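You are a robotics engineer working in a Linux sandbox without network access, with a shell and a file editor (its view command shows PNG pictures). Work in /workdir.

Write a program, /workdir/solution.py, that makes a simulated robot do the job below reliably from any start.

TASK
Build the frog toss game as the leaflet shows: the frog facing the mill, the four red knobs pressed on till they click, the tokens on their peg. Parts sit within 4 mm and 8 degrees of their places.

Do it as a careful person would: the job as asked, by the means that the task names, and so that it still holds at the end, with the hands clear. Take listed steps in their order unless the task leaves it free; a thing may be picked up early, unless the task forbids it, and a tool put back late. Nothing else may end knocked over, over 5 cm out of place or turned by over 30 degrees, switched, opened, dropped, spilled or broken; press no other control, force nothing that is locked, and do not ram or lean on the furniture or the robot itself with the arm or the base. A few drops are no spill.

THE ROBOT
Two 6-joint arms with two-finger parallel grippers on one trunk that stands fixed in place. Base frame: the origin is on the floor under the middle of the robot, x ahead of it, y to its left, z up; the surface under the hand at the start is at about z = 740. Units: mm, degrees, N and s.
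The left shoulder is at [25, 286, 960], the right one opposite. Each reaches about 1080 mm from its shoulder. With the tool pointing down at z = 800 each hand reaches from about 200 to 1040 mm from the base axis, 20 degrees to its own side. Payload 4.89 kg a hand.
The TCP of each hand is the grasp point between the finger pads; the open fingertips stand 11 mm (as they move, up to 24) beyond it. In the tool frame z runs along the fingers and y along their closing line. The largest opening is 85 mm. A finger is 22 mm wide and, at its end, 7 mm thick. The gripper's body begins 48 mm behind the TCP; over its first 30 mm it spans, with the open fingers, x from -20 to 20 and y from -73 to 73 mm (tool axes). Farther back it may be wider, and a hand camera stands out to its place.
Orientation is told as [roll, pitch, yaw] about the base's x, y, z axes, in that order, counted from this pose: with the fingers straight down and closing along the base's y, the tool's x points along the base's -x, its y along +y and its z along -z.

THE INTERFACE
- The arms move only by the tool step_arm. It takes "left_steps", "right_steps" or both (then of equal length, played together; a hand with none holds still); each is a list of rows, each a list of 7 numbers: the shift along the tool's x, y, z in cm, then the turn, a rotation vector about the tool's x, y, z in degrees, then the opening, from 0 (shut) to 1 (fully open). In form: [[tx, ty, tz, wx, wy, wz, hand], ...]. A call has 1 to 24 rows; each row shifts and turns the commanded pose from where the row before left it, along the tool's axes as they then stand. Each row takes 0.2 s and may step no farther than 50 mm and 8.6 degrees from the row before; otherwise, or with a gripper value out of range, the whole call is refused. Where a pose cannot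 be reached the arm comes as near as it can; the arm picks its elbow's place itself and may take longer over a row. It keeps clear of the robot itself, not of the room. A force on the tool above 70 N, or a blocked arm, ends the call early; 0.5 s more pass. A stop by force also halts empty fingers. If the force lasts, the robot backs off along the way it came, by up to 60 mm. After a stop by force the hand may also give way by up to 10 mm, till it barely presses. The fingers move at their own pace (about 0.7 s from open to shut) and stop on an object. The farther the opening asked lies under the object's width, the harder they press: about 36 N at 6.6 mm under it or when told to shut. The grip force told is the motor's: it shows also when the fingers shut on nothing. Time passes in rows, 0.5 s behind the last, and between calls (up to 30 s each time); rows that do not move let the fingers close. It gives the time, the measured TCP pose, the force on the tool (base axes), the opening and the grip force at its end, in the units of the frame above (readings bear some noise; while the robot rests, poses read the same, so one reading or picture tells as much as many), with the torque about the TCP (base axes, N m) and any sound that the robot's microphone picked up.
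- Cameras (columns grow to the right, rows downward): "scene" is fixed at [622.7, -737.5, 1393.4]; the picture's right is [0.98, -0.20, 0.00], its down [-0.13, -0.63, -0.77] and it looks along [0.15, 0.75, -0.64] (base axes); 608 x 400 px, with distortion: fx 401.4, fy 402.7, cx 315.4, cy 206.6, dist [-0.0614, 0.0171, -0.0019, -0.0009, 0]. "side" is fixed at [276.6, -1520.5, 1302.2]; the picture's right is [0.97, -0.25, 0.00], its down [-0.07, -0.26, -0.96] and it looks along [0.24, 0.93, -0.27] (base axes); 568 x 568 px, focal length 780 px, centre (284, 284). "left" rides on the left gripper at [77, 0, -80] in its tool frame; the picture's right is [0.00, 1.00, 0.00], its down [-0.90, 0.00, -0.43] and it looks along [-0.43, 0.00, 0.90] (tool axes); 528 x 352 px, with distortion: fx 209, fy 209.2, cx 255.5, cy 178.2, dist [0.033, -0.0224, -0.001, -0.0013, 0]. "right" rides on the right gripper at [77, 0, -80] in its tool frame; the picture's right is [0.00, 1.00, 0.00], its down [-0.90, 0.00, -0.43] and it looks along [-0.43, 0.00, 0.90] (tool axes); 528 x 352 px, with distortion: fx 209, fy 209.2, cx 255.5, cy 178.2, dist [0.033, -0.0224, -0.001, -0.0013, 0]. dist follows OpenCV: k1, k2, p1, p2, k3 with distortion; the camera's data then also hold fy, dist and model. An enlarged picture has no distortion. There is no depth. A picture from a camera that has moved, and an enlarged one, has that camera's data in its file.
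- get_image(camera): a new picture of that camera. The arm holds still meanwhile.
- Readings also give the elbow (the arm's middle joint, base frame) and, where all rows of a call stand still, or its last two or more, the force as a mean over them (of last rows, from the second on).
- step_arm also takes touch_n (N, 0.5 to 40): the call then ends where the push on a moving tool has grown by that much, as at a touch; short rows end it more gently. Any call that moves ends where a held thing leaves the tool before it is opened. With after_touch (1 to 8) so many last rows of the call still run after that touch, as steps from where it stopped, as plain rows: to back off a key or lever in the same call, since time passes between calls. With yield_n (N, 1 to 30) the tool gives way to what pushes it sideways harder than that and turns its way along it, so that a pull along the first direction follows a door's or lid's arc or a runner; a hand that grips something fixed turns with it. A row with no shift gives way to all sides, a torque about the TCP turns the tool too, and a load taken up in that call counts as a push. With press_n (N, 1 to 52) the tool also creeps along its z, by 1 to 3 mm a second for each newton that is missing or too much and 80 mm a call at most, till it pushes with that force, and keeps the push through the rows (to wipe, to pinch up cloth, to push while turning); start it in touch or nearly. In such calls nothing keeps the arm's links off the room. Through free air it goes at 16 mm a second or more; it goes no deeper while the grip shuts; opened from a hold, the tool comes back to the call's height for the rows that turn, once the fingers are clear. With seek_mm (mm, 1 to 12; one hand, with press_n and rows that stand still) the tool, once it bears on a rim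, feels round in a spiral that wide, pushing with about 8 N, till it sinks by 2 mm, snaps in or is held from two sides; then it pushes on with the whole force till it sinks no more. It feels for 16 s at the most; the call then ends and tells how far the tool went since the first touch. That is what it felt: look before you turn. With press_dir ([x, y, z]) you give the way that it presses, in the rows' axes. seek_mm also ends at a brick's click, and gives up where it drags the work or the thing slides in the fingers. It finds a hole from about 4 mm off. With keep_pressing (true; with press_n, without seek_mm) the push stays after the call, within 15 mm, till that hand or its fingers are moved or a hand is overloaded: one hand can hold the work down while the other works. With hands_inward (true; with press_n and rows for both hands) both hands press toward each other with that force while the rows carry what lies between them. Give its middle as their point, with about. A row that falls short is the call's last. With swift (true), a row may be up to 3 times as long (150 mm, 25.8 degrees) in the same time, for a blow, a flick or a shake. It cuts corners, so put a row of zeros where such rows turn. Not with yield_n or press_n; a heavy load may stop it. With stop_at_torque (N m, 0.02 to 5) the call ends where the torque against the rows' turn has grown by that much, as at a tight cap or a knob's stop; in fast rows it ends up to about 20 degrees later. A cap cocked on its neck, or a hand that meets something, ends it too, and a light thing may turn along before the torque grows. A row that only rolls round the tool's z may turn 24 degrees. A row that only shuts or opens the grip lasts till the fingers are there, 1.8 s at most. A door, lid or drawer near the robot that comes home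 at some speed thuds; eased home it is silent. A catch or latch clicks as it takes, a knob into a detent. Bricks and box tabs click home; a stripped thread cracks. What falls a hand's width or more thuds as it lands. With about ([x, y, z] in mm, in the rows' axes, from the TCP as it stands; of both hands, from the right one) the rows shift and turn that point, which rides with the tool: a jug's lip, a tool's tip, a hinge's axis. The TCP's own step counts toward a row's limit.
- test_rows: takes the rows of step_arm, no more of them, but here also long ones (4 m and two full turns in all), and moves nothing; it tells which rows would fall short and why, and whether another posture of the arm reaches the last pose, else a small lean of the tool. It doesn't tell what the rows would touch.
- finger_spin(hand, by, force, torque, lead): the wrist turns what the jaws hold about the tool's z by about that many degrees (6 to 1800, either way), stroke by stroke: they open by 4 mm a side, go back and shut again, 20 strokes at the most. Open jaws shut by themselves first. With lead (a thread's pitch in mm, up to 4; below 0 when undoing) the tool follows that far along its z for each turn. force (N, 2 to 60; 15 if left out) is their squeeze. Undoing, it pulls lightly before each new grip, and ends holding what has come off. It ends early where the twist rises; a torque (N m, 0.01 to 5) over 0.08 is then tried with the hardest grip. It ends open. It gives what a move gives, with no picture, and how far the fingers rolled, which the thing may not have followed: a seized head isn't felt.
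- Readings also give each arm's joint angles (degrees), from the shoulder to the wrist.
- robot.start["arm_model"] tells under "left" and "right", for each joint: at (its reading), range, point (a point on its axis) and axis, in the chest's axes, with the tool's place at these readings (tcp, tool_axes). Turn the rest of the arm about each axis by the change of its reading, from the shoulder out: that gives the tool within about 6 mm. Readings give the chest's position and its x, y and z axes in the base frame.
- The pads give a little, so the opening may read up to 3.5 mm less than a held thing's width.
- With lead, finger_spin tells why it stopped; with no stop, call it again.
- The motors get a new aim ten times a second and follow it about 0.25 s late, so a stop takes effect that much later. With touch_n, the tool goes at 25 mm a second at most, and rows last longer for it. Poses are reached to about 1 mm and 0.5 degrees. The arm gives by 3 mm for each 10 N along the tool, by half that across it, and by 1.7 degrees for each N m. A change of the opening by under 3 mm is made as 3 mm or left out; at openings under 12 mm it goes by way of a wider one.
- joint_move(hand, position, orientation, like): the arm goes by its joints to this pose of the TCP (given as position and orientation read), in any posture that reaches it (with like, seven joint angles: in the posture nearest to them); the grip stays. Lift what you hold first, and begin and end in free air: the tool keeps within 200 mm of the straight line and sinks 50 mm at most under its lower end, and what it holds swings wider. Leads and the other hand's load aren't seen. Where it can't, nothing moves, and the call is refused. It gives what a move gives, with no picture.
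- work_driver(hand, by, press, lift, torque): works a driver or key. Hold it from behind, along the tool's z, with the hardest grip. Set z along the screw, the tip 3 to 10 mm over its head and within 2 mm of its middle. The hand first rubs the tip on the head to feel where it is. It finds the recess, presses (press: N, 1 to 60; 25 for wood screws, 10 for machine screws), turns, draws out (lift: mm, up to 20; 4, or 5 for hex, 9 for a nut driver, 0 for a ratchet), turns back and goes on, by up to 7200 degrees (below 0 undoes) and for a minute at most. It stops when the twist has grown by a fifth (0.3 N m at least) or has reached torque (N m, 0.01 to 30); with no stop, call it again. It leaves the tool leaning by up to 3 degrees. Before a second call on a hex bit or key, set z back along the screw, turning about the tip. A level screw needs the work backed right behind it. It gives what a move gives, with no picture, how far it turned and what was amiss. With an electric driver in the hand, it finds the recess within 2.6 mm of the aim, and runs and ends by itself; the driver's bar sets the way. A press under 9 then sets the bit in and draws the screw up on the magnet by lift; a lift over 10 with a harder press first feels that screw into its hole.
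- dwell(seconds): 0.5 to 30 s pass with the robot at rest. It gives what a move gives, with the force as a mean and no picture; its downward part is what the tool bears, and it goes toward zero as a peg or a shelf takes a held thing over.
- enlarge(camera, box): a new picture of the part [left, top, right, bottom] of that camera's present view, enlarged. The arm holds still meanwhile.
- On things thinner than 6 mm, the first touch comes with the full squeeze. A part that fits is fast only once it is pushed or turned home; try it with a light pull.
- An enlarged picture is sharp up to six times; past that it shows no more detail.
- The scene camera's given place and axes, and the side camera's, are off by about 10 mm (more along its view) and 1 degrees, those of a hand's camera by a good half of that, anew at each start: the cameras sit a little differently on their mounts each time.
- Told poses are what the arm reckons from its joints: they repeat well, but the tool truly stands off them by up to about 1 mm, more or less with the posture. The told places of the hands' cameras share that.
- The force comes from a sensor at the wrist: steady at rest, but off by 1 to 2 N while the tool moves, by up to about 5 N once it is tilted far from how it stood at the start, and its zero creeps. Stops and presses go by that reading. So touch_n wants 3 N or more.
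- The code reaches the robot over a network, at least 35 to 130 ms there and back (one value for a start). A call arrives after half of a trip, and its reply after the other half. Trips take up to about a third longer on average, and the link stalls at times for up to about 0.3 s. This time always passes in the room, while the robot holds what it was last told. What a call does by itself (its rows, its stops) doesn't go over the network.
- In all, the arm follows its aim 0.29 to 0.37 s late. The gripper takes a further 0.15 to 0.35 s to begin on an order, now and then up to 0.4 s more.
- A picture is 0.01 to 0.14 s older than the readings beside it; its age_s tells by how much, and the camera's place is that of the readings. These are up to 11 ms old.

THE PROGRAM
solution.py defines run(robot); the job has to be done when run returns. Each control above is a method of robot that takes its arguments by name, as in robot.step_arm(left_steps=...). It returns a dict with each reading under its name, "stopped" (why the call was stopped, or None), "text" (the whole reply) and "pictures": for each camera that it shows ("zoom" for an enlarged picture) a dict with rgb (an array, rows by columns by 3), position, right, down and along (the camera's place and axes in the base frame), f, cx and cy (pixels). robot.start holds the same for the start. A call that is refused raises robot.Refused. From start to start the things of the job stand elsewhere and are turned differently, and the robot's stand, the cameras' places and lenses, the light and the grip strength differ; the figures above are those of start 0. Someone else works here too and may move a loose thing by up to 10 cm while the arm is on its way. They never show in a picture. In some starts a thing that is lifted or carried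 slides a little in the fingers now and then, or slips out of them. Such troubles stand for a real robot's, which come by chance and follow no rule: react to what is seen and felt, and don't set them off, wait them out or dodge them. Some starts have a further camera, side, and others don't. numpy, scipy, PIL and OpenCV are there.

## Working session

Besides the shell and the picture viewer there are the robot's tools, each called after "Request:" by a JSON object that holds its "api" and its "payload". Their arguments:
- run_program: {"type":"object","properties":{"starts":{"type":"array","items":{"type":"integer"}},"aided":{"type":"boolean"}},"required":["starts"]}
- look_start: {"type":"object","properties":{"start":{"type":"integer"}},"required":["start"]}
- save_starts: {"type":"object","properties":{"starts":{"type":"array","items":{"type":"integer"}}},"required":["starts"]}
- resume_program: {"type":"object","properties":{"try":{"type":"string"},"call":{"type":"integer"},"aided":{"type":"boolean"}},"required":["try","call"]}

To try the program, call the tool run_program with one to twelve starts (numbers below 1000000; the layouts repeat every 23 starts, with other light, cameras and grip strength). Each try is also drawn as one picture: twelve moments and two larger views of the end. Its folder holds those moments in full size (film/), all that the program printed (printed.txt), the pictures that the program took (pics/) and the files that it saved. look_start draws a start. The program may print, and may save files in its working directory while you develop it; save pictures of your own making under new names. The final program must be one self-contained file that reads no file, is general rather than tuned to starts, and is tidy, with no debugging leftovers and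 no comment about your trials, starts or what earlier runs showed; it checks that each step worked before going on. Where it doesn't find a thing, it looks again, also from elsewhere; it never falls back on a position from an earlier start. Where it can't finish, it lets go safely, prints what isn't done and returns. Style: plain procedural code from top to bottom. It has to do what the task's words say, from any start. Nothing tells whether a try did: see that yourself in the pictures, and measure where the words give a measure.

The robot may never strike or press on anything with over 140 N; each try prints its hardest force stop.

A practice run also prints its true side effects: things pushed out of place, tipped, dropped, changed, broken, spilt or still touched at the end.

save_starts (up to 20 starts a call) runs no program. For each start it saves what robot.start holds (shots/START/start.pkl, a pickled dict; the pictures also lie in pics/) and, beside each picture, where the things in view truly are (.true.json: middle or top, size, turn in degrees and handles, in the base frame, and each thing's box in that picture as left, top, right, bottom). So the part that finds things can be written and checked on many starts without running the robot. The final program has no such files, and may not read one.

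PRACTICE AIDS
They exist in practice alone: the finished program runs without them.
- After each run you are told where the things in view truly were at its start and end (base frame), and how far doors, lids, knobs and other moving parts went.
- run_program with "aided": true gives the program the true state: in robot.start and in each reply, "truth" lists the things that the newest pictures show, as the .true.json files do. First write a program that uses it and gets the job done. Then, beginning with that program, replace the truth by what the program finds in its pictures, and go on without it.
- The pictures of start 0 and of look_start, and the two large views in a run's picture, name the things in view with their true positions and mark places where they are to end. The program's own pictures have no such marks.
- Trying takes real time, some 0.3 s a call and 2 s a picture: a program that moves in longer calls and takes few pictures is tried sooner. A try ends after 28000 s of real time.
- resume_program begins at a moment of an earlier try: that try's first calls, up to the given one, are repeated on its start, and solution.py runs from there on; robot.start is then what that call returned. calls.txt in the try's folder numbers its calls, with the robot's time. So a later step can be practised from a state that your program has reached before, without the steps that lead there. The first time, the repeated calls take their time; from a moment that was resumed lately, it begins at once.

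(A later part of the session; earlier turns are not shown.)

```bash
cd /workdir; cat src/a_base.py src/b_parts.py
```

```text
"""Builds the frog toss game: finds each part with the hand cameras, turns it upright and sets it in."""
import functools
import itertools
from types import SimpleNamespace

import cv2
import numpy as np
from scipy import ndimage
from scipy.spatial import ConvexHull, cKDTree
from scipy.spatial.transform import Rotation

X, Y, Z = np.eye(3)
BOTH = (-1, 1)
HANDS = ("left", "right")
OTHER = {"left": "right", "right": "left"}
TABLE, TRAY = 740.0, 756.0

world = SimpleNamespace()


class Trouble(Exception):
    """A step did not work out."""


# ---------------------------------------------------------------- poses (4 x 4, mm and degrees)

def norm(v):
    return np.linalg.norm(v, axis=-1)


def unit(v):
    return np.asarray(v, float) / np.maximum(norm(v), 1e-12)[..., None]


def turn(vector):
    return Rotation.from_rotvec(np.array(vector, float), degrees=True).as_matrix()


def turn_of(R):
    return Rotation.from_matrix(R).as_rotvec(degrees=True)


def pose(place=(0, 0, 0), axes=np.eye(3)):
    place, axes = np.asarray(place, float), np.asarray(axes, float)
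    T = np.zeros(np.broadcast_shapes(place.shape[:-1], axes.shape[:-2]) + (4, 4))
    T[..., :3, :3], T[..., :3, 3], T[..., 3, 3] = axes, place, 1
    return T


def spun(degrees, axis=Z):
    return pose(axes=turn(np.multiply.outer(degrees, axis)))


def inv(T):
    return np.linalg.inv(T)


def carry(T, points):
    return np.asarray(points, float) @ np.swapaxes(T[..., :3, :3], -1, -2) + T[..., None, :3, 3]


def point(T, place):
    return T[..., :3, :3] @ np.asarray(place, float) + T[..., :3, 3]


def shifted(T, by):
    return pose(T[..., :3, 3] + by, T[..., :3, :3])


def turned_about(T, vector, centre):
    R = turn(vector)
    return pose(centre + R @ (T[:3, 3] - centre), R @ T[:3, :3])


def angle(a, b):
    return np.degrees(np.arccos(np.clip((unit(a) * unit(b)).sum(-1), -1, 1)))


def heading(v):
    return np.degrees(np.arctan2(v[1], v[0]))


def turn_onto(a, b):
    """The least turn, as a rotation vector, that brings direction a onto b."""
    return unit(np.cross(a, b) + 1e-9 * np.cross(a, (0.3, 0.5, 0.8))) * angle(a, b)[..., None]


def grid(*values):
    return np.array(list(itertools.product(*map(np.atleast_1d, values))), float)


# ---------------------------------------------------------------- shapes, made of convex solids

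def box(x, y, z):
    """Each argument is a range, or a width that lies evenly about zero."""
    return grid(*[s if np.ndim(s) else (-s / 2, s / 2) for s in (x, y, z)])


def circle(radius, z, at=(0, 0), sides=24):
    a = np.arange(sides) * 2 * np.pi / sides
    return np.c_[at[0] + radius * np.cos(a), at[1] + radius * np.sin(a), np.full(sides, float(z))]


def rectangle(width, depth, z, at=(0, 0)):
    return box(width, depth, (z,))[[0, 1, 3, 2]] + (*at, 0)


def lathe(profile, at=(0, 0), sides=24):
    return np.vstack([circle(radius, z, at, sides) for radius, z in profile])


def plate(outline, y):
    """An outline in the x-z plane, drawn out over a thickness in y."""
    return np.array([(x, side * y / 2, z) for x, z in outline for side in BOTH], float)


def egg(centre, radii, pitch=0.0):
    ball = lathe([(np.sin(a), np.cos(a)) for a in np.radians(np.arange(11.25, 180, 22.5))], sides=16)
    return (ball * radii * 1.013) @ turn(X * pitch).T + centre


def bounded(planes):
    return SimpleNamespace(planes=np.vstack(planes), starts=np.cumsum([0] + [len(p) for p in planes[:-1]]))


def shape(solids, holes=(), step=1.0):
    """Planes and edge samples of convex solids. A hole or a marking is (rim, outward normal of its face)."""
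    planes, rough, edges = [], [], []
    few = unit(np.delete(grid(*[(-1, 0, 1)] * 3), 13, 0))
    for corners in solids:
        hull = ConvexHull(corners)
        planes.append(hull.equations[np.unique(hull.equations.round(5) + 0.0, axis=0, return_index=True)[1]])
        rough.append(planes[-1] if len(planes[-1]) < 36 else np.c_[few, -(corners @ few.T).max(0)])
        normals = hull.equations[:, :3]
        for i, k in itertools.product(range(len(normals)), range(3)):
            j = hull.neighbors[i, k]
            if i < j and normals[i] @ normals[j] < 0.99999:
                sharp = normals[i] @ normals[j] < 0.82 and len(planes[-1]) < 90
                edges.append((*corners[np.delete(hull.simplices[i], k)], normals[i], normals[j], (sharp, 0, 0)))
    for rim, normal in holes:
        edges += [(a, b, normal, normal, (1, 1, 0)) for a, b in zip(rim, np.roll(rim, 1, 0))]
    a, b, n1, n2, flags = np.array(edges).transpose(1, 0, 2)
    count = np.maximum(1, np.round(norm(b - a) / step)).astype(int)
    i = np.repeat(np.arange(len(a)), count)
    at = a[i] + np.concatenate([(np.arange(n) + 0.5) / n for n in count])[:, None] * (b - a)[i]
    model = bounded(planes)
    bare = [distance_to(model, at + 0.15 * n - 0.15 * unit(m - (n * m).sum(1)[:, None] * n)) > 0.05
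            for n, m in ((n1[i], n2[i]), (n2[i], n1[i]))]
    keep = bare[0] & bare[1] | (flags[i, 1] > 0)
    model.at, i = at[keep], i[keep]
    model.along, model.n1, model.n2, model.sharp = ((b - a) / count[:, None])[i], n1[i], n2[i], flags[i, 0] > 0
    model.rough, model.solids, model.corners = bounded(rough), solids, np.vstack(solids)
    model.low, model.high = model.corners.min(0), model.corners.max(0)
    model.middle = (model.low + model.high) / 2
    model.radius = norm(model.corners - model.middle).max()
    model.dots = spread(np.vstack([model.corners, model.at]), 110)
    return model


def spread(points, count):
    """So many of the points, as far apart as may be."""
    chosen, gaps = [], norm(points - points.mean(0))
    for _ in range(count):
        chosen.append(points[gaps.argmax()])
        gaps = np.minimum(gaps if len(chosen) > 1 else np.inf, norm(points - chosen[-1]))
    return np.array(chosen)


def distance_to(model, points):
    """How far points lie outside a shape (negative inside); near corners it tells a little less."""
    parts = [np.maximum.reduceat(some @ model.planes[:, :3].T + model.planes[:, 3], model.starts, axis=1).min(1)
             for some in np.array_split(points, len(points) // 2000 + 1)]
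    return np.concatenate(parts)


def hidden_by(model, points, eye, grow):
    """Which points the shape, grown by so much, hides from the eye (all in the shape's frame)."""
    normals, offsets = model.planes[:, :3], model.planes[:, 3] - grow
    here, there = points @ normals.T + offsets, normals @ eye + offsets
    with np.errstate(divide="ignore", invalid="ignore"):
        t = here / (here - there)
    enter = np.maximum.reduceat(np.where(here > 0, np.where(there > 0, 2, t), 0), model.starts, axis=1)
    leave = np.minimum.reduceat(np.where((here <= 0) & (there > 0), t, 1), model.starts, axis=1)
    return (enter < leave).any(1)


# ---------------------------------------------------------------- the parts (origin at the bottom centre)

CORNERS = grid((-110, 110), (-90, 90))


def cabinet_shape():
    solids = [box(240, 200, (0, 8))]
    for s in BOTH:
        solids += [box(240, (s * 90, s * 100), (8, 50)), box((s * 110, s * 120), 180, (8, 50))]
        for u in BOTH:
            guide = plate([(u * 3.3, 8), (u * 9.3, 8), (u * 9.3, 43), (u * 5.3, 43), (u * 3.3, 40)], 7)
            solids += [guide + (0, s * 86.5, 0), guide[:, [1, 0, 2]] + (s * 106.5, 0, 0),
                       box((s * 100, s * 110), (u * 80, u * 90), (8, 50)),
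                       lathe([(4, 50), (4, 71), (3, 73)], (s * 110, u * 90))]
    return shape(solids, step=2)


def divider_shape(length, bridge):
    ends = [plate([(s * length / 2, 2), (s * (length / 2 - 2), 0), (s * 3.35, 0), (s * 3.35, 38), (s * length / 2, 38)], 6)
            for s in BOTH]
    return shape(ends + [box(6.7, 6, bridge)], step=1.5)


def deck_shape():
    solids = [box(240, 200, (0, 12)), box(48, (18, 62), (12, 30)),
              lathe([(11, 12), (11, 16)], (0, -75)), lathe([(4, 16), (4, 44), (3, 46)], (0, -75))]
    rims = [rectangle(50, 40, 12, (0, -24)), rectangle(12.6, 16.8, 30, (0, 40))]
    rims += [circle(4.4, 12, at) for at in CORNERS]
    for s in BOTH:
        rims += [circle(3.8, 12, (s * 60, 88)), circle(3.3, 12, (s * 55, -6)), circle(3.3, 12, (s * 105, -6)),
                 rectangle(6.6, 10.6, 12, (s * 37, -24)), circle(17.5, 12, (s * 80, -6), 48),
                 circle(20.5, 12, (s * 70, 52), 48), circle(20.5, 12, (s * 58, -66), 48)]
    return shape(solids, [(rim, Z) for rim in rims], step=1.5)


def knob_shape():
    dome = [(9, 12), (9.5, 15.5), (9.3, 17.8), (8.4, 20.5), (6.6, 22.8), (3.9, 24.4), (1, 25)]
    return shape([lathe([(9, 0), (9, 12)]), lathe(dome)], [(circle(4.4, 0), -Z)])


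def frog_shape():
    solids = [box(12, 16, (0, 12)), box(40, 38, (12, 15)), egg((0, 4.3, 28), (15.85, 18.5, 13.1), -27.6),
              egg((0, -8.7, 44.8), (15.25, 14.55, 5.1), -33.8), egg((0, -11.7, 33.5), (15.4, 13.75, 4.3), 9.8)]
    for s in BOTH:
        solids += [egg((s * 8, -6.7, 50.25), (3.9, 3.9, 3.9)), egg((s * 14.4, 8.1, 22.15), (6.05, 11.4, 8)),
                   egg((s * 13.8, -11.1, 22.5), (3.2, 3.2, 9.9), -27.7)]
    return shape(solids)


def board_shape():
    top = [(90 * np.cos(a), 61 + 30 * np.sin(a)) for a in np.radians(np.arange(0, 181, 15))]
    pins = [lathe([(3.5, 0), (3.5, 11)], (s * 60, 0)) for s in BOTH]
    return shape([plate([(-90, 11), (90, 11)] + top, 8)] + pins, step=1.5)


def post_shape():
    cheeks = [plate([(s * 3, 34), (s * 8, 34), (s * 8, 44), (s * 5, 44), (s * 3, 40)], 12)[:, [1, 0, 2]] for s in BOTH]
    return shape([box(6, 10, (0, 11)), box(12, 16, (11, 34))] + cheeks)


def mill_shape():
    rounds = [lathe([(2.5, -46), (2.5, 46)])] + [lathe([(5, s * 26.5), (5, s * 29.5)]) for s in BOTH]
    return shape([r[:, [2, 0, 1]] for r in rounds] + [carry(spun(s * 45, X), box(42, 36, 2.7)) for s in BOTH])


def arch(radii, degrees):
    return [(r * np.cos(a), 27 + r * np.sin(a)) for r in radii for a in np.radians(degrees)]


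def bridge_shape():
    solids = [plate(arch((21, 29), (a, a + 22.5)), 14) for a in np.arange(0, 180, 22.5)]
    for s in BOTH:
        solids += [box((s * 21, s * 29), 14, (11, 27)), lathe([(3, 0), (3, 11)], (s * 25, 0))]
    return shape(solids)


def token_shape():
    return shape([lathe([(16, 0), (16, 7)], sides=32)], [(circle(5.3, 7), Z), (circle(5.3, 0), -Z)])


def tray_shape():
    pegs = [lathe(profile, (x, -262), 12) for x in (-75, 0, 75) for profile in ([(9, 16), (9, 26)], [(4, 26), (4, 36)])]
    rims = [circle(3.3, 16, (x, -70)) for x in (-113, -63, 63, 113)] + [rectangle(12.6, 16.6, 16, (0, -70))]
    rims += [rectangle(6.6, 10.6, 16, (x, -140)) for x in (-110, -60)]
    return shape([box(270, (-290, 30), (0, 16))] + pegs, [(rim, Z) for rim in rims], step=2)


def rack_shape():
    blocks = [box((s * 52, s * 68), y, (8, 22)) for s in BOTH for y in ((-36, -25.5), 37, (25.5, 36))]
    return shape([box(140, 76, (0, 8))] + blocks, step=2)


def leaflet_shape():
    return shape([carry(spun(-30, X), box(420, (0, 2), (0, 297))) + Z * 4.7, box(416, (6, 170), (0, 3))], step=3)


SHAPES = {"cabinet": cabinet_shape(), "long divider": divider_shape(219, (0, 18.5)), "short divider": divider_shape(179, (19.5, 38)),
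          "deck": deck_shape(), "knob": knob_shape(), "frog": frog_shape(), "back board": board_shape(), "post": post_shape(),
          "mill": mill_shape(), "bridge": bridge_shape(), "token": token_shape(),
          "tray": tray_shape(), "rack": rack_shape(), "leaflet": leaflet_shape()}


HOLDS = {"tray": [("back board", (0, 0, 5))] + [("token", (x, -262, 26)) for x in (-75, 0, 75)],
         "full rack": [("long divider", (0, 22, 8)), ("short divider", (0, -22, 8))]}
SHAPES["full rack"] = shape(SHAPES["rack"].solids + [solid + place for kind, place in HOLDS["full rack"] for solid in SHAPES[kind].solids],
                            step=2)
COLOURS = {"deck": "cream", "back board": "green", "frog": "brass", "token": "brass", "mill": "red", "knob": "red",
           "bridge": "blue", "post": "black"}
DIVIDERS, SMALL = ("long divider", "short divider"), ("knob", "frog", "post", "mill", "bridge", "token")
COUNTS = {"cabinet": 1, "long divider": 1, "short divider": 1, "deck": 1, "back board": 1, "token": 3, "frog": 1, "mill": 1,
          "knob": 4, "bridge": 2, "post": 2}
HALF_TURN, ANY_TURN = spun(np.array([0, 180])), spun(np.arange(0, 360, 15))
SYMMETRIES = {"knob": ANY_TURN, "token": np.vstack([ANY_TURN, pose(Z * 7) @ spun(180, X) @ ANY_TURN]),
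              "mill": (HALF_TURN[:, None] @ spun(np.arange(0, 360, 90), X)).reshape(-1, 4, 4),
              "frog": HALF_TURN[:1], "back board": HALF_TURN[:1], "deck": HALF_TURN[:1],
              "post": HALF_TURN, "bridge": HALF_TURN, "long divider": HALF_TURN, "short divider": HALF_TURN}
SEATS = {"long divider": [pose((0, 0, 8))], "short divider": [pose((0, 0, 8)) @ spun(90)], "deck": pose((0, 0, 50)) @ HALF_TURN,
         "knob": [pose((x, y, 12)) for x, y in CORNERS], "frog": [pose((0, 40, 18))], "back board": [pose((0, 88, 1))],
         "post": [pose((x, -24, 1)) for x in (-37, 37)], "mill": [pose((0, -24, 37.5))],
         "bridge": [pose((x, -6, 1)) for x in (-80, 80)], "token": [pose((0, -75, z)) for z in (16, 23, 30)]}
NEEDS = {kind: ("cabinet", "deck") for kind in SEATS} | {
    "long divider": ("cabinet",), "short divider": ("cabinet", "long divider"), "deck": ("cabinet", *DIVIDERS),
    "mill": ("cabinet", "deck", "post")}


@functools.cache
def bulk(kind):
    """Points scattered in and around a part, and how far outside it each lies."""
    model = SHAPES[kind]
    points = np.random.default_rng(0).uniform(model.low - 6, model.high + 6, (40000, 3))
    return points, distance_to(model.rough, points)


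@functools.cache
def resting_poses(kind):
    """The ways in which a part can rest on a level surface at height zero, with its centre of mass over the origin."""
    points, depth = bulk(kind)
    centre, faces = points[depth < 0].mean(0), ConvexHull(SHAPES[kind].corners).equations
    heights = -(faces @ (*centre, 1))
    downs, poses = [], []
    for down, height in sorted(zip(faces[:, :3], heights), key=lambda face: face[1]):
        balanced = (faces @ (*(centre + height * down), 1)).max() < 0.01
        if balanced and all(angle(SYMMETRIES[kind][:, :3, :3] @ down, other).min() > 10 for other in downs):
            downs.append(down)
            poses.append(pose(Z * height, turn(turn_onto(down, -Z))) @ pose(-centre))
    return np.array(poses)


def new_thing(kind, T):
    return SimpleNamespace(name=object(), kind=kind, model=SHAPES[kind], T=T, merit=1.0, placed=False, finished=False, tries=0)


# ---------------------------------------------------------------- what is known of the things

def all_of(kind):
    return [thing for thing in world.things if thing.kind == kind]


def missing(kind):
    return COUNTS[kind] - len(all_of(kind))


def placed(kind):
    return [part for part in all_of(kind) if part.placed]


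def loose(*kinds):
    return [part for part in world.things if part.kind in kinds and not part.placed]


def obstacles(*but):
    return [thing for thing in world.things if all(thing is not other for other in but)]


def done(kind):
    return sum(part.finished for part in placed(kind)) == COUNTS[kind]


def ready(kind):
    """Whether all that a kind of part goes onto is there."""
    return all(all_of(need) if need == "cabinet" else done(need) for need in NEEDS[kind])


def base_of(kind):
    return all_of("cabinet" if kind in (*DIVIDERS, "deck") else "deck")[0]


def apartness(kind, A, B):
    """How far a part's surface in one pose stands off from that in another."""
    return np.sort(distance_to(SHAPES[kind].rough, carry(inv(A) @ B, SHAPES[kind].dots)))[-4]


def free_seats(kind):
    """The places that wait for parts of a kind. The deck turns its back to the side on which the back board waits."""
    cabinet = all_of("cabinet")[0].T
    deck = placed("deck")[0].T if placed("deck") else min(cabinet @ SEATS["deck"], key=lambda T: T[1, 1])
    if kind == "deck":
        return [deck]
    frame = cabinet if kind in DIVIDERS else deck
    return [frame @ seat for seat in SEATS[kind] if all(apartness(kind, part.seat, seat) > 3 for part in placed(kind))]


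def seat_poses(kind):
    """All poses in which the next part of a kind would sit in a place of its own."""
    return np.vstack([seat @ SYMMETRIES[kind] for seat in free_seats(kind)[:1 if kind == "token" else None]])


def carry_along():
    """Keeps held parts with their hands, and set parts with the game."""
    for hand, part in world.held.items():
        if part:
            part.T = tool(hand) @ part.grip
    for deck in placed("deck"):
        all_of("cabinet")[0].T = deck.T @ inv(deck.seat)
    for part in world.things:
        if part.placed:
            part.T = base_of(part.kind).T @ part.seat
```

```bash
cd /workdir; cat src/c_arm.py src/d_eye.py src/e_fit.py
```

```text
# ---------------------------------------------------------------- the arms

MIRROR = {"left": np.array([1.0, 1, 1]), "right": np.array([1.0, -1, 1])}
SHOULDER = np.array([60.0, 420.0, 960.0])
UPPER_ARM, FOREARM, SIDEWAYS, WRIST, HAND = 425.0, 392.1, 134.0, 100.0, 242.1
CAMERA = pose((77, 0, -80), np.array([(0, 1, 0), (-0.9026, 0, -0.4304), (-0.4304, 0, 0.9026)]).T)


def wrist_axes(swing, lean):
    """Directions out along the arm's plane, across it, and along the middle wrist joint."""
    out = np.stack([np.cos(swing), np.sin(swing), 0 * swing], -1)
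    return out, np.cross(Z, out), out * np.cos(lean)[..., None] + Z * np.sin(lean)[..., None]


def posture(hand, T):
    """How the arm stands for tool poses: the angles that set the tool's axes, its joints, and what it has to spare."""
    z, x = T[..., :3, 2] * MIRROR[hand], T[..., :3, 0] * MIRROR[hand]
    w = T[..., :3, 3] * MIRROR[hand] - HAND * z - SHOULDER
    swing = np.arctan2(w[..., 1], w[..., 0]) + np.arcsin(SIDEWAYS / np.maximum(norm(w[..., :2]), SIDEWAYS))
    lean = np.arctan2(z[..., 0] * np.cos(swing) + z[..., 1] * np.sin(swing), -z[..., 2])
    out, across, e = wrist_axes(swing, lean)
    side = np.arcsin(np.clip((z * across).sum(-1), -1, 1))
    roll = np.arctan2(-(x * np.cross(e, z)).sum(-1), -(x * e).sum(-1))
    end = w - WRIST * e + SIDEWAYS * across
    bend = np.arccos(np.clip((norm(end) ** 2 - UPPER_ARM ** 2 - FOREARM ** 2) / (2 * UPPER_ARM * FOREARM), -1, 1))
    rise = np.arctan2((end * out).sum(-1), end[..., 2]) - np.arctan2(FOREARM * np.sin(bend), UPPER_ARM + FOREARM * np.cos(bend))
    elbow = UPPER_ARM * (out * np.sin(rise)[..., None] + Z * np.cos(rise)[..., None])
    joints = np.stack([0 * w, elbow, end, w - WRIST * e, w], -2)
    limits = [814 - norm(end), norm(end) - 300, 172 - np.degrees(abs(roll)), 68 - np.degrees(abs(side)),
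              85 - np.degrees(abs(lean)), 265 - np.degrees(rise + bend + lean)]
    return SimpleNamespace(angles=np.stack([swing, lean, side, roll], -1), joints=(joints + SHOULDER) * MIRROR[hand],
                           spare=np.min(limits, 0))


def tool_axes(hand, angles):
    swing, lean, side, roll = np.moveaxis(angles, -1, 0)
    out, across, e = wrist_axes(swing, lean)
    z = np.cross(across, e) * np.cos(side)[..., None] + across * np.sin(side)[..., None]
    x = -e * np.cos(roll)[..., None] - np.cross(e, z) * np.sin(roll)[..., None]
    x, z = x * MIRROR[hand], z * MIRROR[hand]
    return np.stack([x, np.cross(z, x), z], -1)


def fingertip(gap):
    """How far the fingertips stand beyond the TCP."""
    return 24 - 57.15 + np.sqrt(57.15 ** 2 - (gap / 2 - 6.2) ** 2)


def gripper_balls(gap):
    """Balls (x, y, z, radius) that cover the gripper, in its own frame."""
    y, z = gap / 2, fingertip(gap)
    knuckle = np.array([np.interp(gap, (0, 38, 85), v) for v in ((56, 62, 63), (-66, -77, -90))])
    finger = [grid((-6.8, 0, 6.8), (y + 2, y + 5), z - 2, 2), grid((-9, -3, 3, 9), (y + 2, y + 5), z - 5, 2),
              grid((-7.5, 0, 7.5), y + 3.5, z - np.array([10, 16, 23, 30]), 3.6),
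              grid((-7.5, 0, 7.5), y + 9.5, z - np.array([10.5, 18, 28, 38]), 4),
              grid((-11, 0, 11), y + 25, z - 49, 8), grid((-11, 0, 11), y + 10, z - 46, 8),
              grid((-10, 10), (y + 25 + knuckle[0]) / 2, (z - 49 + knuckle[1]) / 2, 10), grid((-10, 10), *knuckle, 11),
              grid((-11, 11), y / 2 + 12, z / 2 - 50, 9), grid((-10, 10), (0, 17), -58, 12), grid(0, 22, -80, 25)]
    body = [(0, 0, -120, 48), (-44, 0, -97, 19), (-44, 0, -116, 19), (81, 0, -100, 27), (52, 0, -114, 18)]
    return np.vstack(finger + [f * (1, -1, 1, 1) for f in finger] + [body])


def arm_balls(hand, T, gap):
    """Centres and radii of balls that cover the arm and its gripper."""
    shoulder, elbow, end, wrist1, wrist2 = np.moveaxis(posture(hand, T).joints, -2, 0)
    links = [(shoulder, elbow, (0.6, 1.0), 150), (elbow, end, (0.3, 0.5, 0.7, 0.85, 1.05), 66), (end, wrist1, (0.5, 1, 1.2), 62),
             (wrist1, wrist2, (0.5, 1, 1.15), 62), (wrist2, T[..., :3, 3], (-0.1, 0.17, 0.33), 56)]
    centres = np.stack([a + s * (b - a) for a, b, shares, _ in links for s in shares], -2)
    radii = [radius for *_, shares, radius in links for _ in shares]
    gripper = gripper_balls(gap)
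    return np.concatenate([centres, carry(T, gripper[:, :3])], -2), np.r_[radii, gripper[:, 3]]


def tool(hand):
    axes = Rotation.from_euler("xyz", world.now[hand + "_orientation"], degrees=True).as_matrix()
    return pose(world.now[hand + "_position"], axes * (-1, 1, -1))


def finger_gap(hand):
    return world.now[hand + "_finger_gap"]


def robot_balls():
    return [np.concatenate(part) for part in zip(*[arm_balls(hand, tool(hand), finger_gap(hand)) for hand in HANDS])]


def sweep(hand, A, B, fine=1):
    """Tool poses from A to B, a row apart: the TCP goes straight while the wrist's joints turn evenly."""
    a, b = posture(hand, A).angles, posture(hand, B).angles
    axes = tool_axes(hand, np.linspace(a, b, 21))
    turning = 20 * norm(turn_of(axes[1:] @ axes[:-1].transpose(0, 2, 1))).max()
    count = fine * int(max(norm(B[:3, 3] - A[:3, 3]) / 45, turning / 7.5) + 1)
    return pose(np.linspace(A[:3, 3], B[:3, 3], count + 1), tool_axes(hand, np.linspace(a, b, count + 1)))[1:]


def follow(hand, path, **options):
    """Moves the tool through poses and lets it come to rest. Tells why it was stopped, if it was."""
    steps = inv(np.array([world.aim[hand], *path[:-1]])) @ np.array(path)
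    rows = np.vstack([np.c_[steps[:, :3, 3] / 10, turn_of(steps[:, :3, :3])], np.zeros((2, 6))])
    rows = np.c_[rows, np.full(len(rows), world.opening[hand] / 85)].tolist()
    for first in range(0, len(rows), 24):
        world.now = world.robot.step_arm(**{hand + "_steps": rows[first:first + 24]}, **options)
        if world.now["stopped"]:
            break
    shift, twist = tool(hand)[:3, 3] - path[-1][:3, 3], turn_of(tool(hand)[:3, :3] @ path[-1][:3, :3].T)
    arrived = not world.now["stopped"] and norm(shift) < 1.3 and norm(twist) < 0.7
    world.aim[hand] = pose(path[-1][:3, 3] + shift / 6, turn(twist / 6) @ path[-1][:3, :3]) if arrived else tool(hand)
    return world.now["stopped"]


def set_fingers(hand, gap):
    world.opening[hand] = float(np.clip(gap, 0, 85))
    follow(hand, [world.aim[hand]])


# ---------------------------------------------------------------- pictures

LENS = SimpleNamespace(f=209.0, centre=np.array([255.5, 178.2]), size=np.array([528, 352]))


def enlarge(hand, middle, zoom):
    """An enlarged picture about a pixel of the hand camera's view."""
    size = np.ceil(LENS.size / zoom)
    corner = np.clip(middle - size / 2, 0, LENS.size - size).round()
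    told = world.robot.enlarge(camera=hand, box=[int(v) for v in (*corner, *(corner + size))])["pictures"]["zoom"]
    axes = Rotation.from_matrix(np.c_[told["right"], told["down"], told["along"]] @ CAMERA[:3, :3].T).as_matrix()
    T = pose(world.now[hand + "_position"], axes)
    return SimpleNamespace(rgb=cv2.GaussianBlur(told["rgb"], (0, 0), 0.7), f=told["f"], hand=hand, tool=T, masks={},
                           centre=np.array([told["cx"], told["cy"]]) - 0.5, eye=T @ world.mount[hand], balls=robot_balls())


def project(picture, points):
    seen = (points - picture.eye[:3, 3]) @ picture.eye[:3, :3]
    return seen[..., :2] / np.maximum(seen[..., 2:], 1) * picture.f + picture.centre


def station(target, azimuth, tilt, distance, roll=0.0):
    """The tool pose that has a target in the clear part of the camera's view, seen along an azimuth."""
    view = turn(Z * azimuth) @ turn(Y * -tilt)
    axes = view @ turn(Z * roll) @ turn(Y * 10) * (-1, 1, -1)
    return pose(target + view @ Z * distance - axes @ CAMERA[:3, 3], axes)


def sample(image, pixels, border=cv2.BORDER_CONSTANT):
    """Values of an image at pixel places of any shape."""
    flat = np.asarray(pixels, np.float32).reshape(-1, 2)
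    padded = np.pad(flat, ((0, -len(flat) % 256 + 256), (0, 0))).reshape(-1, 256, 2)
    values = cv2.remap(image, padded, None, cv2.INTER_LINEAR, borderMode=border)
    return values.reshape(-1, *image.shape[2:])[:len(flat)].reshape(*pixels.shape[:-1], *image.shape[2:])


def stations_of(pictures):
    """The pictures, grouped by the place that they were taken from."""
    groups = {}
    for picture in pictures:
        groups.setdefault((picture.hand, *picture.tool[:3, 3]), []).append(picture)
    return list(groups.values())


# ---------------------------------------------------------------- how a camera sits on its hand

def grain_features(pictures):
    """Features of the wood's grain from one station: places on the table, descriptors, and rays in the camera."""
    step, low, size = 0.8, np.array([450.0, pictures[0].tool[1, 3] - 560]), (900, 1400)
    top, wood = np.full(size[::-1], 128, np.uint8), np.zeros(size[::-1], np.uint8)
    for picture in pictures:
        rgb = picture.rgb.astype(np.float32) + 4
        grey = np.log(rgb.sum(2))
        grey = np.clip(128 + 500 * (grey - cv2.GaussianBlur(grey, (0, 0), 9)), 0, 255).astype(np.uint8)
        plane = np.c_[X * step, Y * step, (*low, TABLE) - picture.eye[:3, 3]]
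        warp = np.c_[X * picture.f, Y * picture.f, (*picture.centre, 1)] @ picture.eye[:3, :3].T @ plane
        for source, target in ((grey, top), (np.uint8(rgb[..., 0] > 1.3 * rgb[..., 2]), wood)):
            cv2.warpPerspective(source, warp, size, target, cv2.WARP_INVERSE_MAP | cv2.INTER_LINEAR, cv2.BORDER_TRANSPARENT)
    sift = cv2.SIFT_create(4000, contrastThreshold=0.012, enable_precise_upscale=True)
    upright = {key.pt: cv2.KeyPoint(*key.pt, key.size, 0, 0, key.octave) for key in sift.detect(top, cv2.erode(wood, np.ones((9, 9))))}
    keys, descriptors = sift.compute(top, list(upright.values()))
    places = low + step * np.array([key.pt for key in keys])
    return places, descriptors, unit(carry(inv(pictures[0].eye), np.c_[places, np.full(len(places), TABLE)]))


def matching_rays(a, b):
    """Pairs of rays to the same features from two stations. A match counts if those around it agree."""
    near = np.zeros((len(a[0]), len(b[0])), np.uint8)
    close = cKDTree(a[0]).sparse_distance_matrix(cKDTree(b[0]), 35, output_type="ndarray")
    near[close["i"], close["j"]] = 1
    pairs = np.array([(p[0].queryIdx, p[0].trainIdx) for p in cv2.BFMatcher().knnMatch(a[1], b[1], 2, near)
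                      if len(p) == 2 and p[0].distance < min(0.85 * p[1].distance, 280)], int).reshape(-1, 2)
    motion = np.c_[a[0][pairs[:, 0]] / 50, b[0][pairs[:, 1]] - a[0][pairs[:, 0]]]
    pairs = pairs[cKDTree(motion).query_ball_point(motion, 1.2, return_length=True) > 3]
    pairs = pairs[::len(pairs) // 80 + 1]
    return np.c_[a[2][pairs[:, 0]], b[2][pairs[:, 1]]]


def calibrate(pictures):
    """Corrects the cameras' mounts so that rays to matching features meet, and do so on the table, deck or tray."""
    stations = stations_of(pictures)
    features = [grain_features(group) for group in stations]
    matches = np.array([(i, j, *rays) for (i, a), (j, b) in itertools.combinations(enumerate(features), 2)
                        for rays in matching_rays(a, b)]).reshape(-1, 8)
    ends = matches[:, :2].astype(int).T
    tools = np.array([group[0].tool for group in stations])
    hands = np.array([HANDS.index(group[0].hand) for group in stations])
    if np.bincount(hands[ends.ravel()], minlength=2).min() < 100:
        raise Trouble("too little grain is in view to check the cameras")
    levels = np.array([TABLE, TABLE + 12, TRAY])

    def cameras(x):
        moves = pose(x.reshape(-1, 6)[:, :3], turn(x.reshape(-1, 6)[:, 3:]))
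        mounts, arms, own = CAMERA @ moves[:2], moves[2:4], moves[4:]
        return mounts, shifted(tools @ own @ mounts[hands], arms[hands, :3, 3])

    def misses(x):
        eyes = cameras(x)[1]
        a, b = (np.einsum("nij,nj->ni", eyes[k, :3, :3], ray) for k, ray in zip(ends, (matches[:, 2:5], matches[:, 5:])))
        start, across = eyes[ends[0], :3, 3], np.cross(a, b)
        base = eyes[ends[1], :3, 3] - start
        height = start[:, 2] + a[:, 2] * (np.cross(base, b) * across).sum(1) / norm(across) ** 2
        level = levels[abs(height[:, None] - levels).argmin(1)]
        return np.array([(base * unit(across)).sum(1), (height - level) * norm(across) / 2])

    spreads = np.repeat([(8, 0.6)] * 2 + [(0.5, 1)] * 2 + [(0.35, 0.035)] * len(stations), 3)
    x = np.zeros(len(spreads))
    for scale in (16, 8, 4, 2, 1, 0.7, 0.5, 0.4, 0.4):
        now = misses(x)
        weights = (np.cumprod(1 / (1 + (now / scale) ** 2), 0) * [[1], [scale < 1]]).ravel() / 0.6
        slopes = np.array([(misses(x + 1e-5 * e) - now).ravel() / 1e-5 for e in np.eye(len(x))]).T.clip(-50, 50) * weights[:, None]
        x -= np.linalg.solve(slopes.T @ slopes + np.diag(spreads ** -2), slopes.T @ (now.ravel() * weights) + x / spreads ** 2)
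    mounts, eyes = cameras(x)
    world.mount = dict(zip(HANDS, mounts))
    for group, eye in zip(stations, eyes):
        for picture in group:
            picture.eye = eye


# ---------------------------------------------------------------- fitting shapes to the edges in pictures

LOOSE, RESTING = (np.eye(3), (4, 4, 2, 4, 4, 12)), (np.eye(3), (2, 2, 0.5, 1, 1, 4))
SEATED, STANDING = (np.eye(3), (1, 1, 0.4, 0.5, 0.5, 1)), (np.eye(3), (8, 8, 0.01, 0.005, 0.005, 5))


def in_frame(picture, points, border=4):
    pixels = project(picture, points)
    return ((pixels > border) & (pixels < np.array(picture.rgb.shape[1::-1]) - border)).all(-1)


def passing(eye, points, centres):
    """How near the sight lines to points pass each of the centres."""
    ahead = unit(points - eye) @ (centres - eye).T
    along = np.clip(ahead, 0, norm(points - eye)[:, None])
    return np.sqrt(abs(norm(centres - eye) ** 2 - 2 * along * ahead + along ** 2))


def middle_of(thing):
    return point(thing.T, thing.model.middle)


def dots_of(thing):
    return carry(thing.T, thing.model.dots)


def unhidden(eye, points, things, balls):
    """Which points neither the things nor the robot's balls hide from the eye."""
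    centres, radii = balls
    apart = norm(centres - eye) > radii
    free = (passing(eye, points, centres[apart]) > radii[apart]).all(1)
    near = passing(eye, points, np.reshape([middle_of(thing) for thing in things], (-1, 3)))
    for thing, gaps in zip(things, near.T):
        some = free & (gaps < thing.model.radius)
        if some.any():
            back = inv(thing.T)
            free[some] = ~hidden_by(thing.model.rough, carry(back, points[some]), point(back, eye), -0.3)
    return free


def outline(thing, picture):
    """The points of a thing's edges that show in a picture, and the stretch of edge that each stands for."""
    model, eye = thing.model, picture.eye[:3, 3]
    own_eye = point(inv(thing.T), eye)
    front = [((own_eye - model.at) * normals).sum(1) > 0 for normals in (model.n1, model.n2)]
    i = np.flatnonzero((front[0] != front[1]) | model.sharp & front[0])
    i = i[in_frame(picture, carry(thing.T, model.at[i]))]
    stride = len(i) // 330 + 1
    i = i[::stride]
    i = i[~hidden_by(model, model.at[i], own_eye, -0.05)]
    i = i[unhidden(eye, carry(thing.T, model.at[i]), [other for other in world.things if other is not thing], picture.balls)]
    return carry(thing.T, model.at[i]), stride * model.along[i] @ thing.T[:3, :3].T


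def nearest_edges(picture, pixels, normals, reach):
    """How far along their normals the likeliest edges lie from pixels, and how clear they are (0 to 1)."""
    steps = np.arange(-reach - 2, reach + 3)
    lines = pixels[:, None] + steps[:, None] * normals[:, None]
    sideways = 1.4 * normals[:, None, ::-1] * (1, -1)
    rgb = sample(picture.rgb, np.array([lines - sideways, lines, lines + sideways]), cv2.BORDER_REPLICATE).mean(0, dtype=np.float32)
    tones = rgb @ np.float32([(1 / 3, 1.5, 0), (1 / 3, -1.5, -1.5), (1 / 3, 0, 1.5)])
    slope = norm(tones[:, 2:] - tones[:, :-2])
    level = (tones[:, 4:, 0] + tones[:, :-4, 0]) / 2 + 25
    before, here, after = slope[:, :-2] / level, slope[:, 1:-1] / level, slope[:, 2:] / level
    merit = np.sqrt(here) * (here >= before) * (here > after) * np.exp(-1.4 * (steps[2:-2] / reach) ** 2)
    best = np.arange(len(pixels)), merit.argmax(1)
    offsets = steps[2:-2][best[1]] + (before - after)[best] / np.minimum(2 * (before - 2 * here + after)[best], -1e-6)
    return offsets.clip(-reach - 1, reach + 1), np.minimum(here[best] / 0.15, 1) * (merit[best] > 0)


def crowding(picture, points, stretches):
    """How many pixels beside each edge point the next edge of the same thing runs."""
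    pixels = project(picture, points).astype(np.float32)
    tangents = 10 * (project(picture, points + stretches / 10) - pixels).astype(np.float32)
    along, across = unit(tangents), unit(tangents)[:, ::-1] * (1, -1)
    ahead, aside = (abs(v @ pixels.T - (v * pixels).sum(1)[:, None]) for v in (along, across))
    beside = (ahead < 0.7 * norm(tangents)[:, None]) & (aside > 0.4) & (abs(along @ along.T) > 0.9)
    return np.where(beside, aside, np.inf).min(1, initial=np.inf)


def edge_terms(picture, points, stretches, crowded, reach):
    """For edge points: pixels to the edge found, its clearness, its variance, its length in mm, and pixels per mm of motion."""
    pixels, axes = project(picture, points), picture.eye[:3, :3]
    tangents = 10 * (project(picture, points + stretches / 10) - pixels)
    normals = unit(tangents)[:, ::-1] * (1, -1)
    scale = picture.f / ((points - picture.eye[:3, 3]) @ axes[:, 2])
    slopes = scale[:, None] * np.c_[normals, -(normals * (pixels - picture.centre)).sum(1) / picture.f] @ axes.T
    reach = int(np.clip(reach * scale.mean(), 3, 45))
    variances = 0.25 + (0.12 * scale) ** 2 + np.where(crowded < 1.3 * reach + 1, crowded, 0) ** 2 / 2
    return np.c_[*nearest_edges(picture, pixels, normals, reach), variances, norm(tangents) / scale, slopes]


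def fit(things, spreads, pictures, reach=4.0):
    """Moves things so that their edges fall on those in the pictures. Tells what share of each one's edges is found.

    A spread says how far a thing may be off: (axes, mm along them and degrees about them). Each station may be a little off too.
    """
    stations = stations_of(pictures)
    size = 6 * (len(things) + len(stations))
    prior = np.diag(np.tile(np.repeat((0.6, 0.08), 3) ** -2, size // 6))
    for k, (axes, sigmas) in enumerate(spreads):
        both = np.kron(np.eye(2), axes)
        prior[6 * k:6 * k + 6, 6 * k:6 * k + 6] = both / np.square(sigmas) @ both.T
    x, starts, centres = np.zeros(size), [thing.T for thing in things], [middle_of(thing) for thing in things]
    seen, found = {}, np.zeros(len(things))
    for stage, span in enumerate(np.geomspace(reach, 0.6, 5)):
        tables = [np.zeros((0, 6 + size))]
        for (k, thing), (s, group) in itertools.product(enumerate(things), enumerate(stations, len(things))):
            eye = group[0].eye
            moved = shifted(turned_about(eye, x[6 * s + 3:6 * s + 6], eye[:3, 3]), x[6 * s:6 * s + 3])
            terms = [np.zeros((0, 10))]
            for picture in group:
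                if stage % 2 == 0:
                    edges = outline(thing, picture)
                    seen[k, id(picture)] = inv(thing.T), *edges, crowding(picture, *edges)
                back, points, stretches, crowded = seen[k, id(picture)]
                if len(points) > 4:
                    points, view = carry(thing.T @ back, points), SimpleNamespace(**{**vars(picture), "eye": moved})
                    terms.append(np.c_[edge_terms(view, points, stretches, crowded, span), points])
            terms, slopes, points = np.split(np.vstack(terms), (4, 7), 1)
            rows = np.zeros((len(points), size))
            rows[:, 6 * k:6 * k + 6] = np.c_[slopes, np.radians(np.cross(points - centres[k], slopes))]
            rows[:, 6 * s:6 * s + 6] = -np.c_[slopes, np.radians(np.cross(points - eye[:3, 3], slopes))]
            terms[:, 3] /= max(2.5, terms[:, 3].sum() / 100)
            tables.append(np.c_[np.full(len(points), k), terms, norm(slopes), rows])
        table = np.vstack(tables)
        (owner, offsets, clearness, variances, weights, scale), rows = table[:, :6].T, table[:, 6:]
        step = np.zeros(size)
        for share in (0.6, 0.4, 0.3, 0.25):
            agree = 1 / (1 + ((offsets - rows @ step) / np.maximum(share * span * scale, 0.8)) ** 2) ** 2
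            weighted = rows.T * (weights * clearness * agree / variances)
            step = np.linalg.solve(weighted @ rows + prior, weighted @ offsets - prior @ x)
        x += step
        for thing, start, centre, move in zip(things, starts, centres, x.reshape(-1, 6)):
            thing.T = shifted(turned_about(start, move[3:], centre), move[:3])
        hits = np.minimum(2 * clearness, 1) * (abs(offsets - rows @ step) < np.maximum(0.3 * scale, 0.8))
        found = np.array([(weights * hits)[owner == k].sum() / (weights[owner == k].sum() + 3) for k in range(len(things))])
    return found


def best_fit(things, spreads, pictures, starts, reaches, enough):
    """Fits things with the first of them set off from one pose after another, till enough of its edges are found."""
    others, results = [thing.T for thing in things[1:]], []
    for start in starts:
        for thing, T in zip(things, [start, *others]):
            thing.T = T
        for reach in reaches:
            found = fit(things, spreads, pictures, reach)
        results.append((found[0] - 0.03 * bool(results), found, [thing.T for thing in things]))
        if results[-1][0] > enough:
            break
    _, found, poses = max(results, key=lambda result: result[0])
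    for thing, T in zip(things, poses):
        thing.T = T
    return found
```

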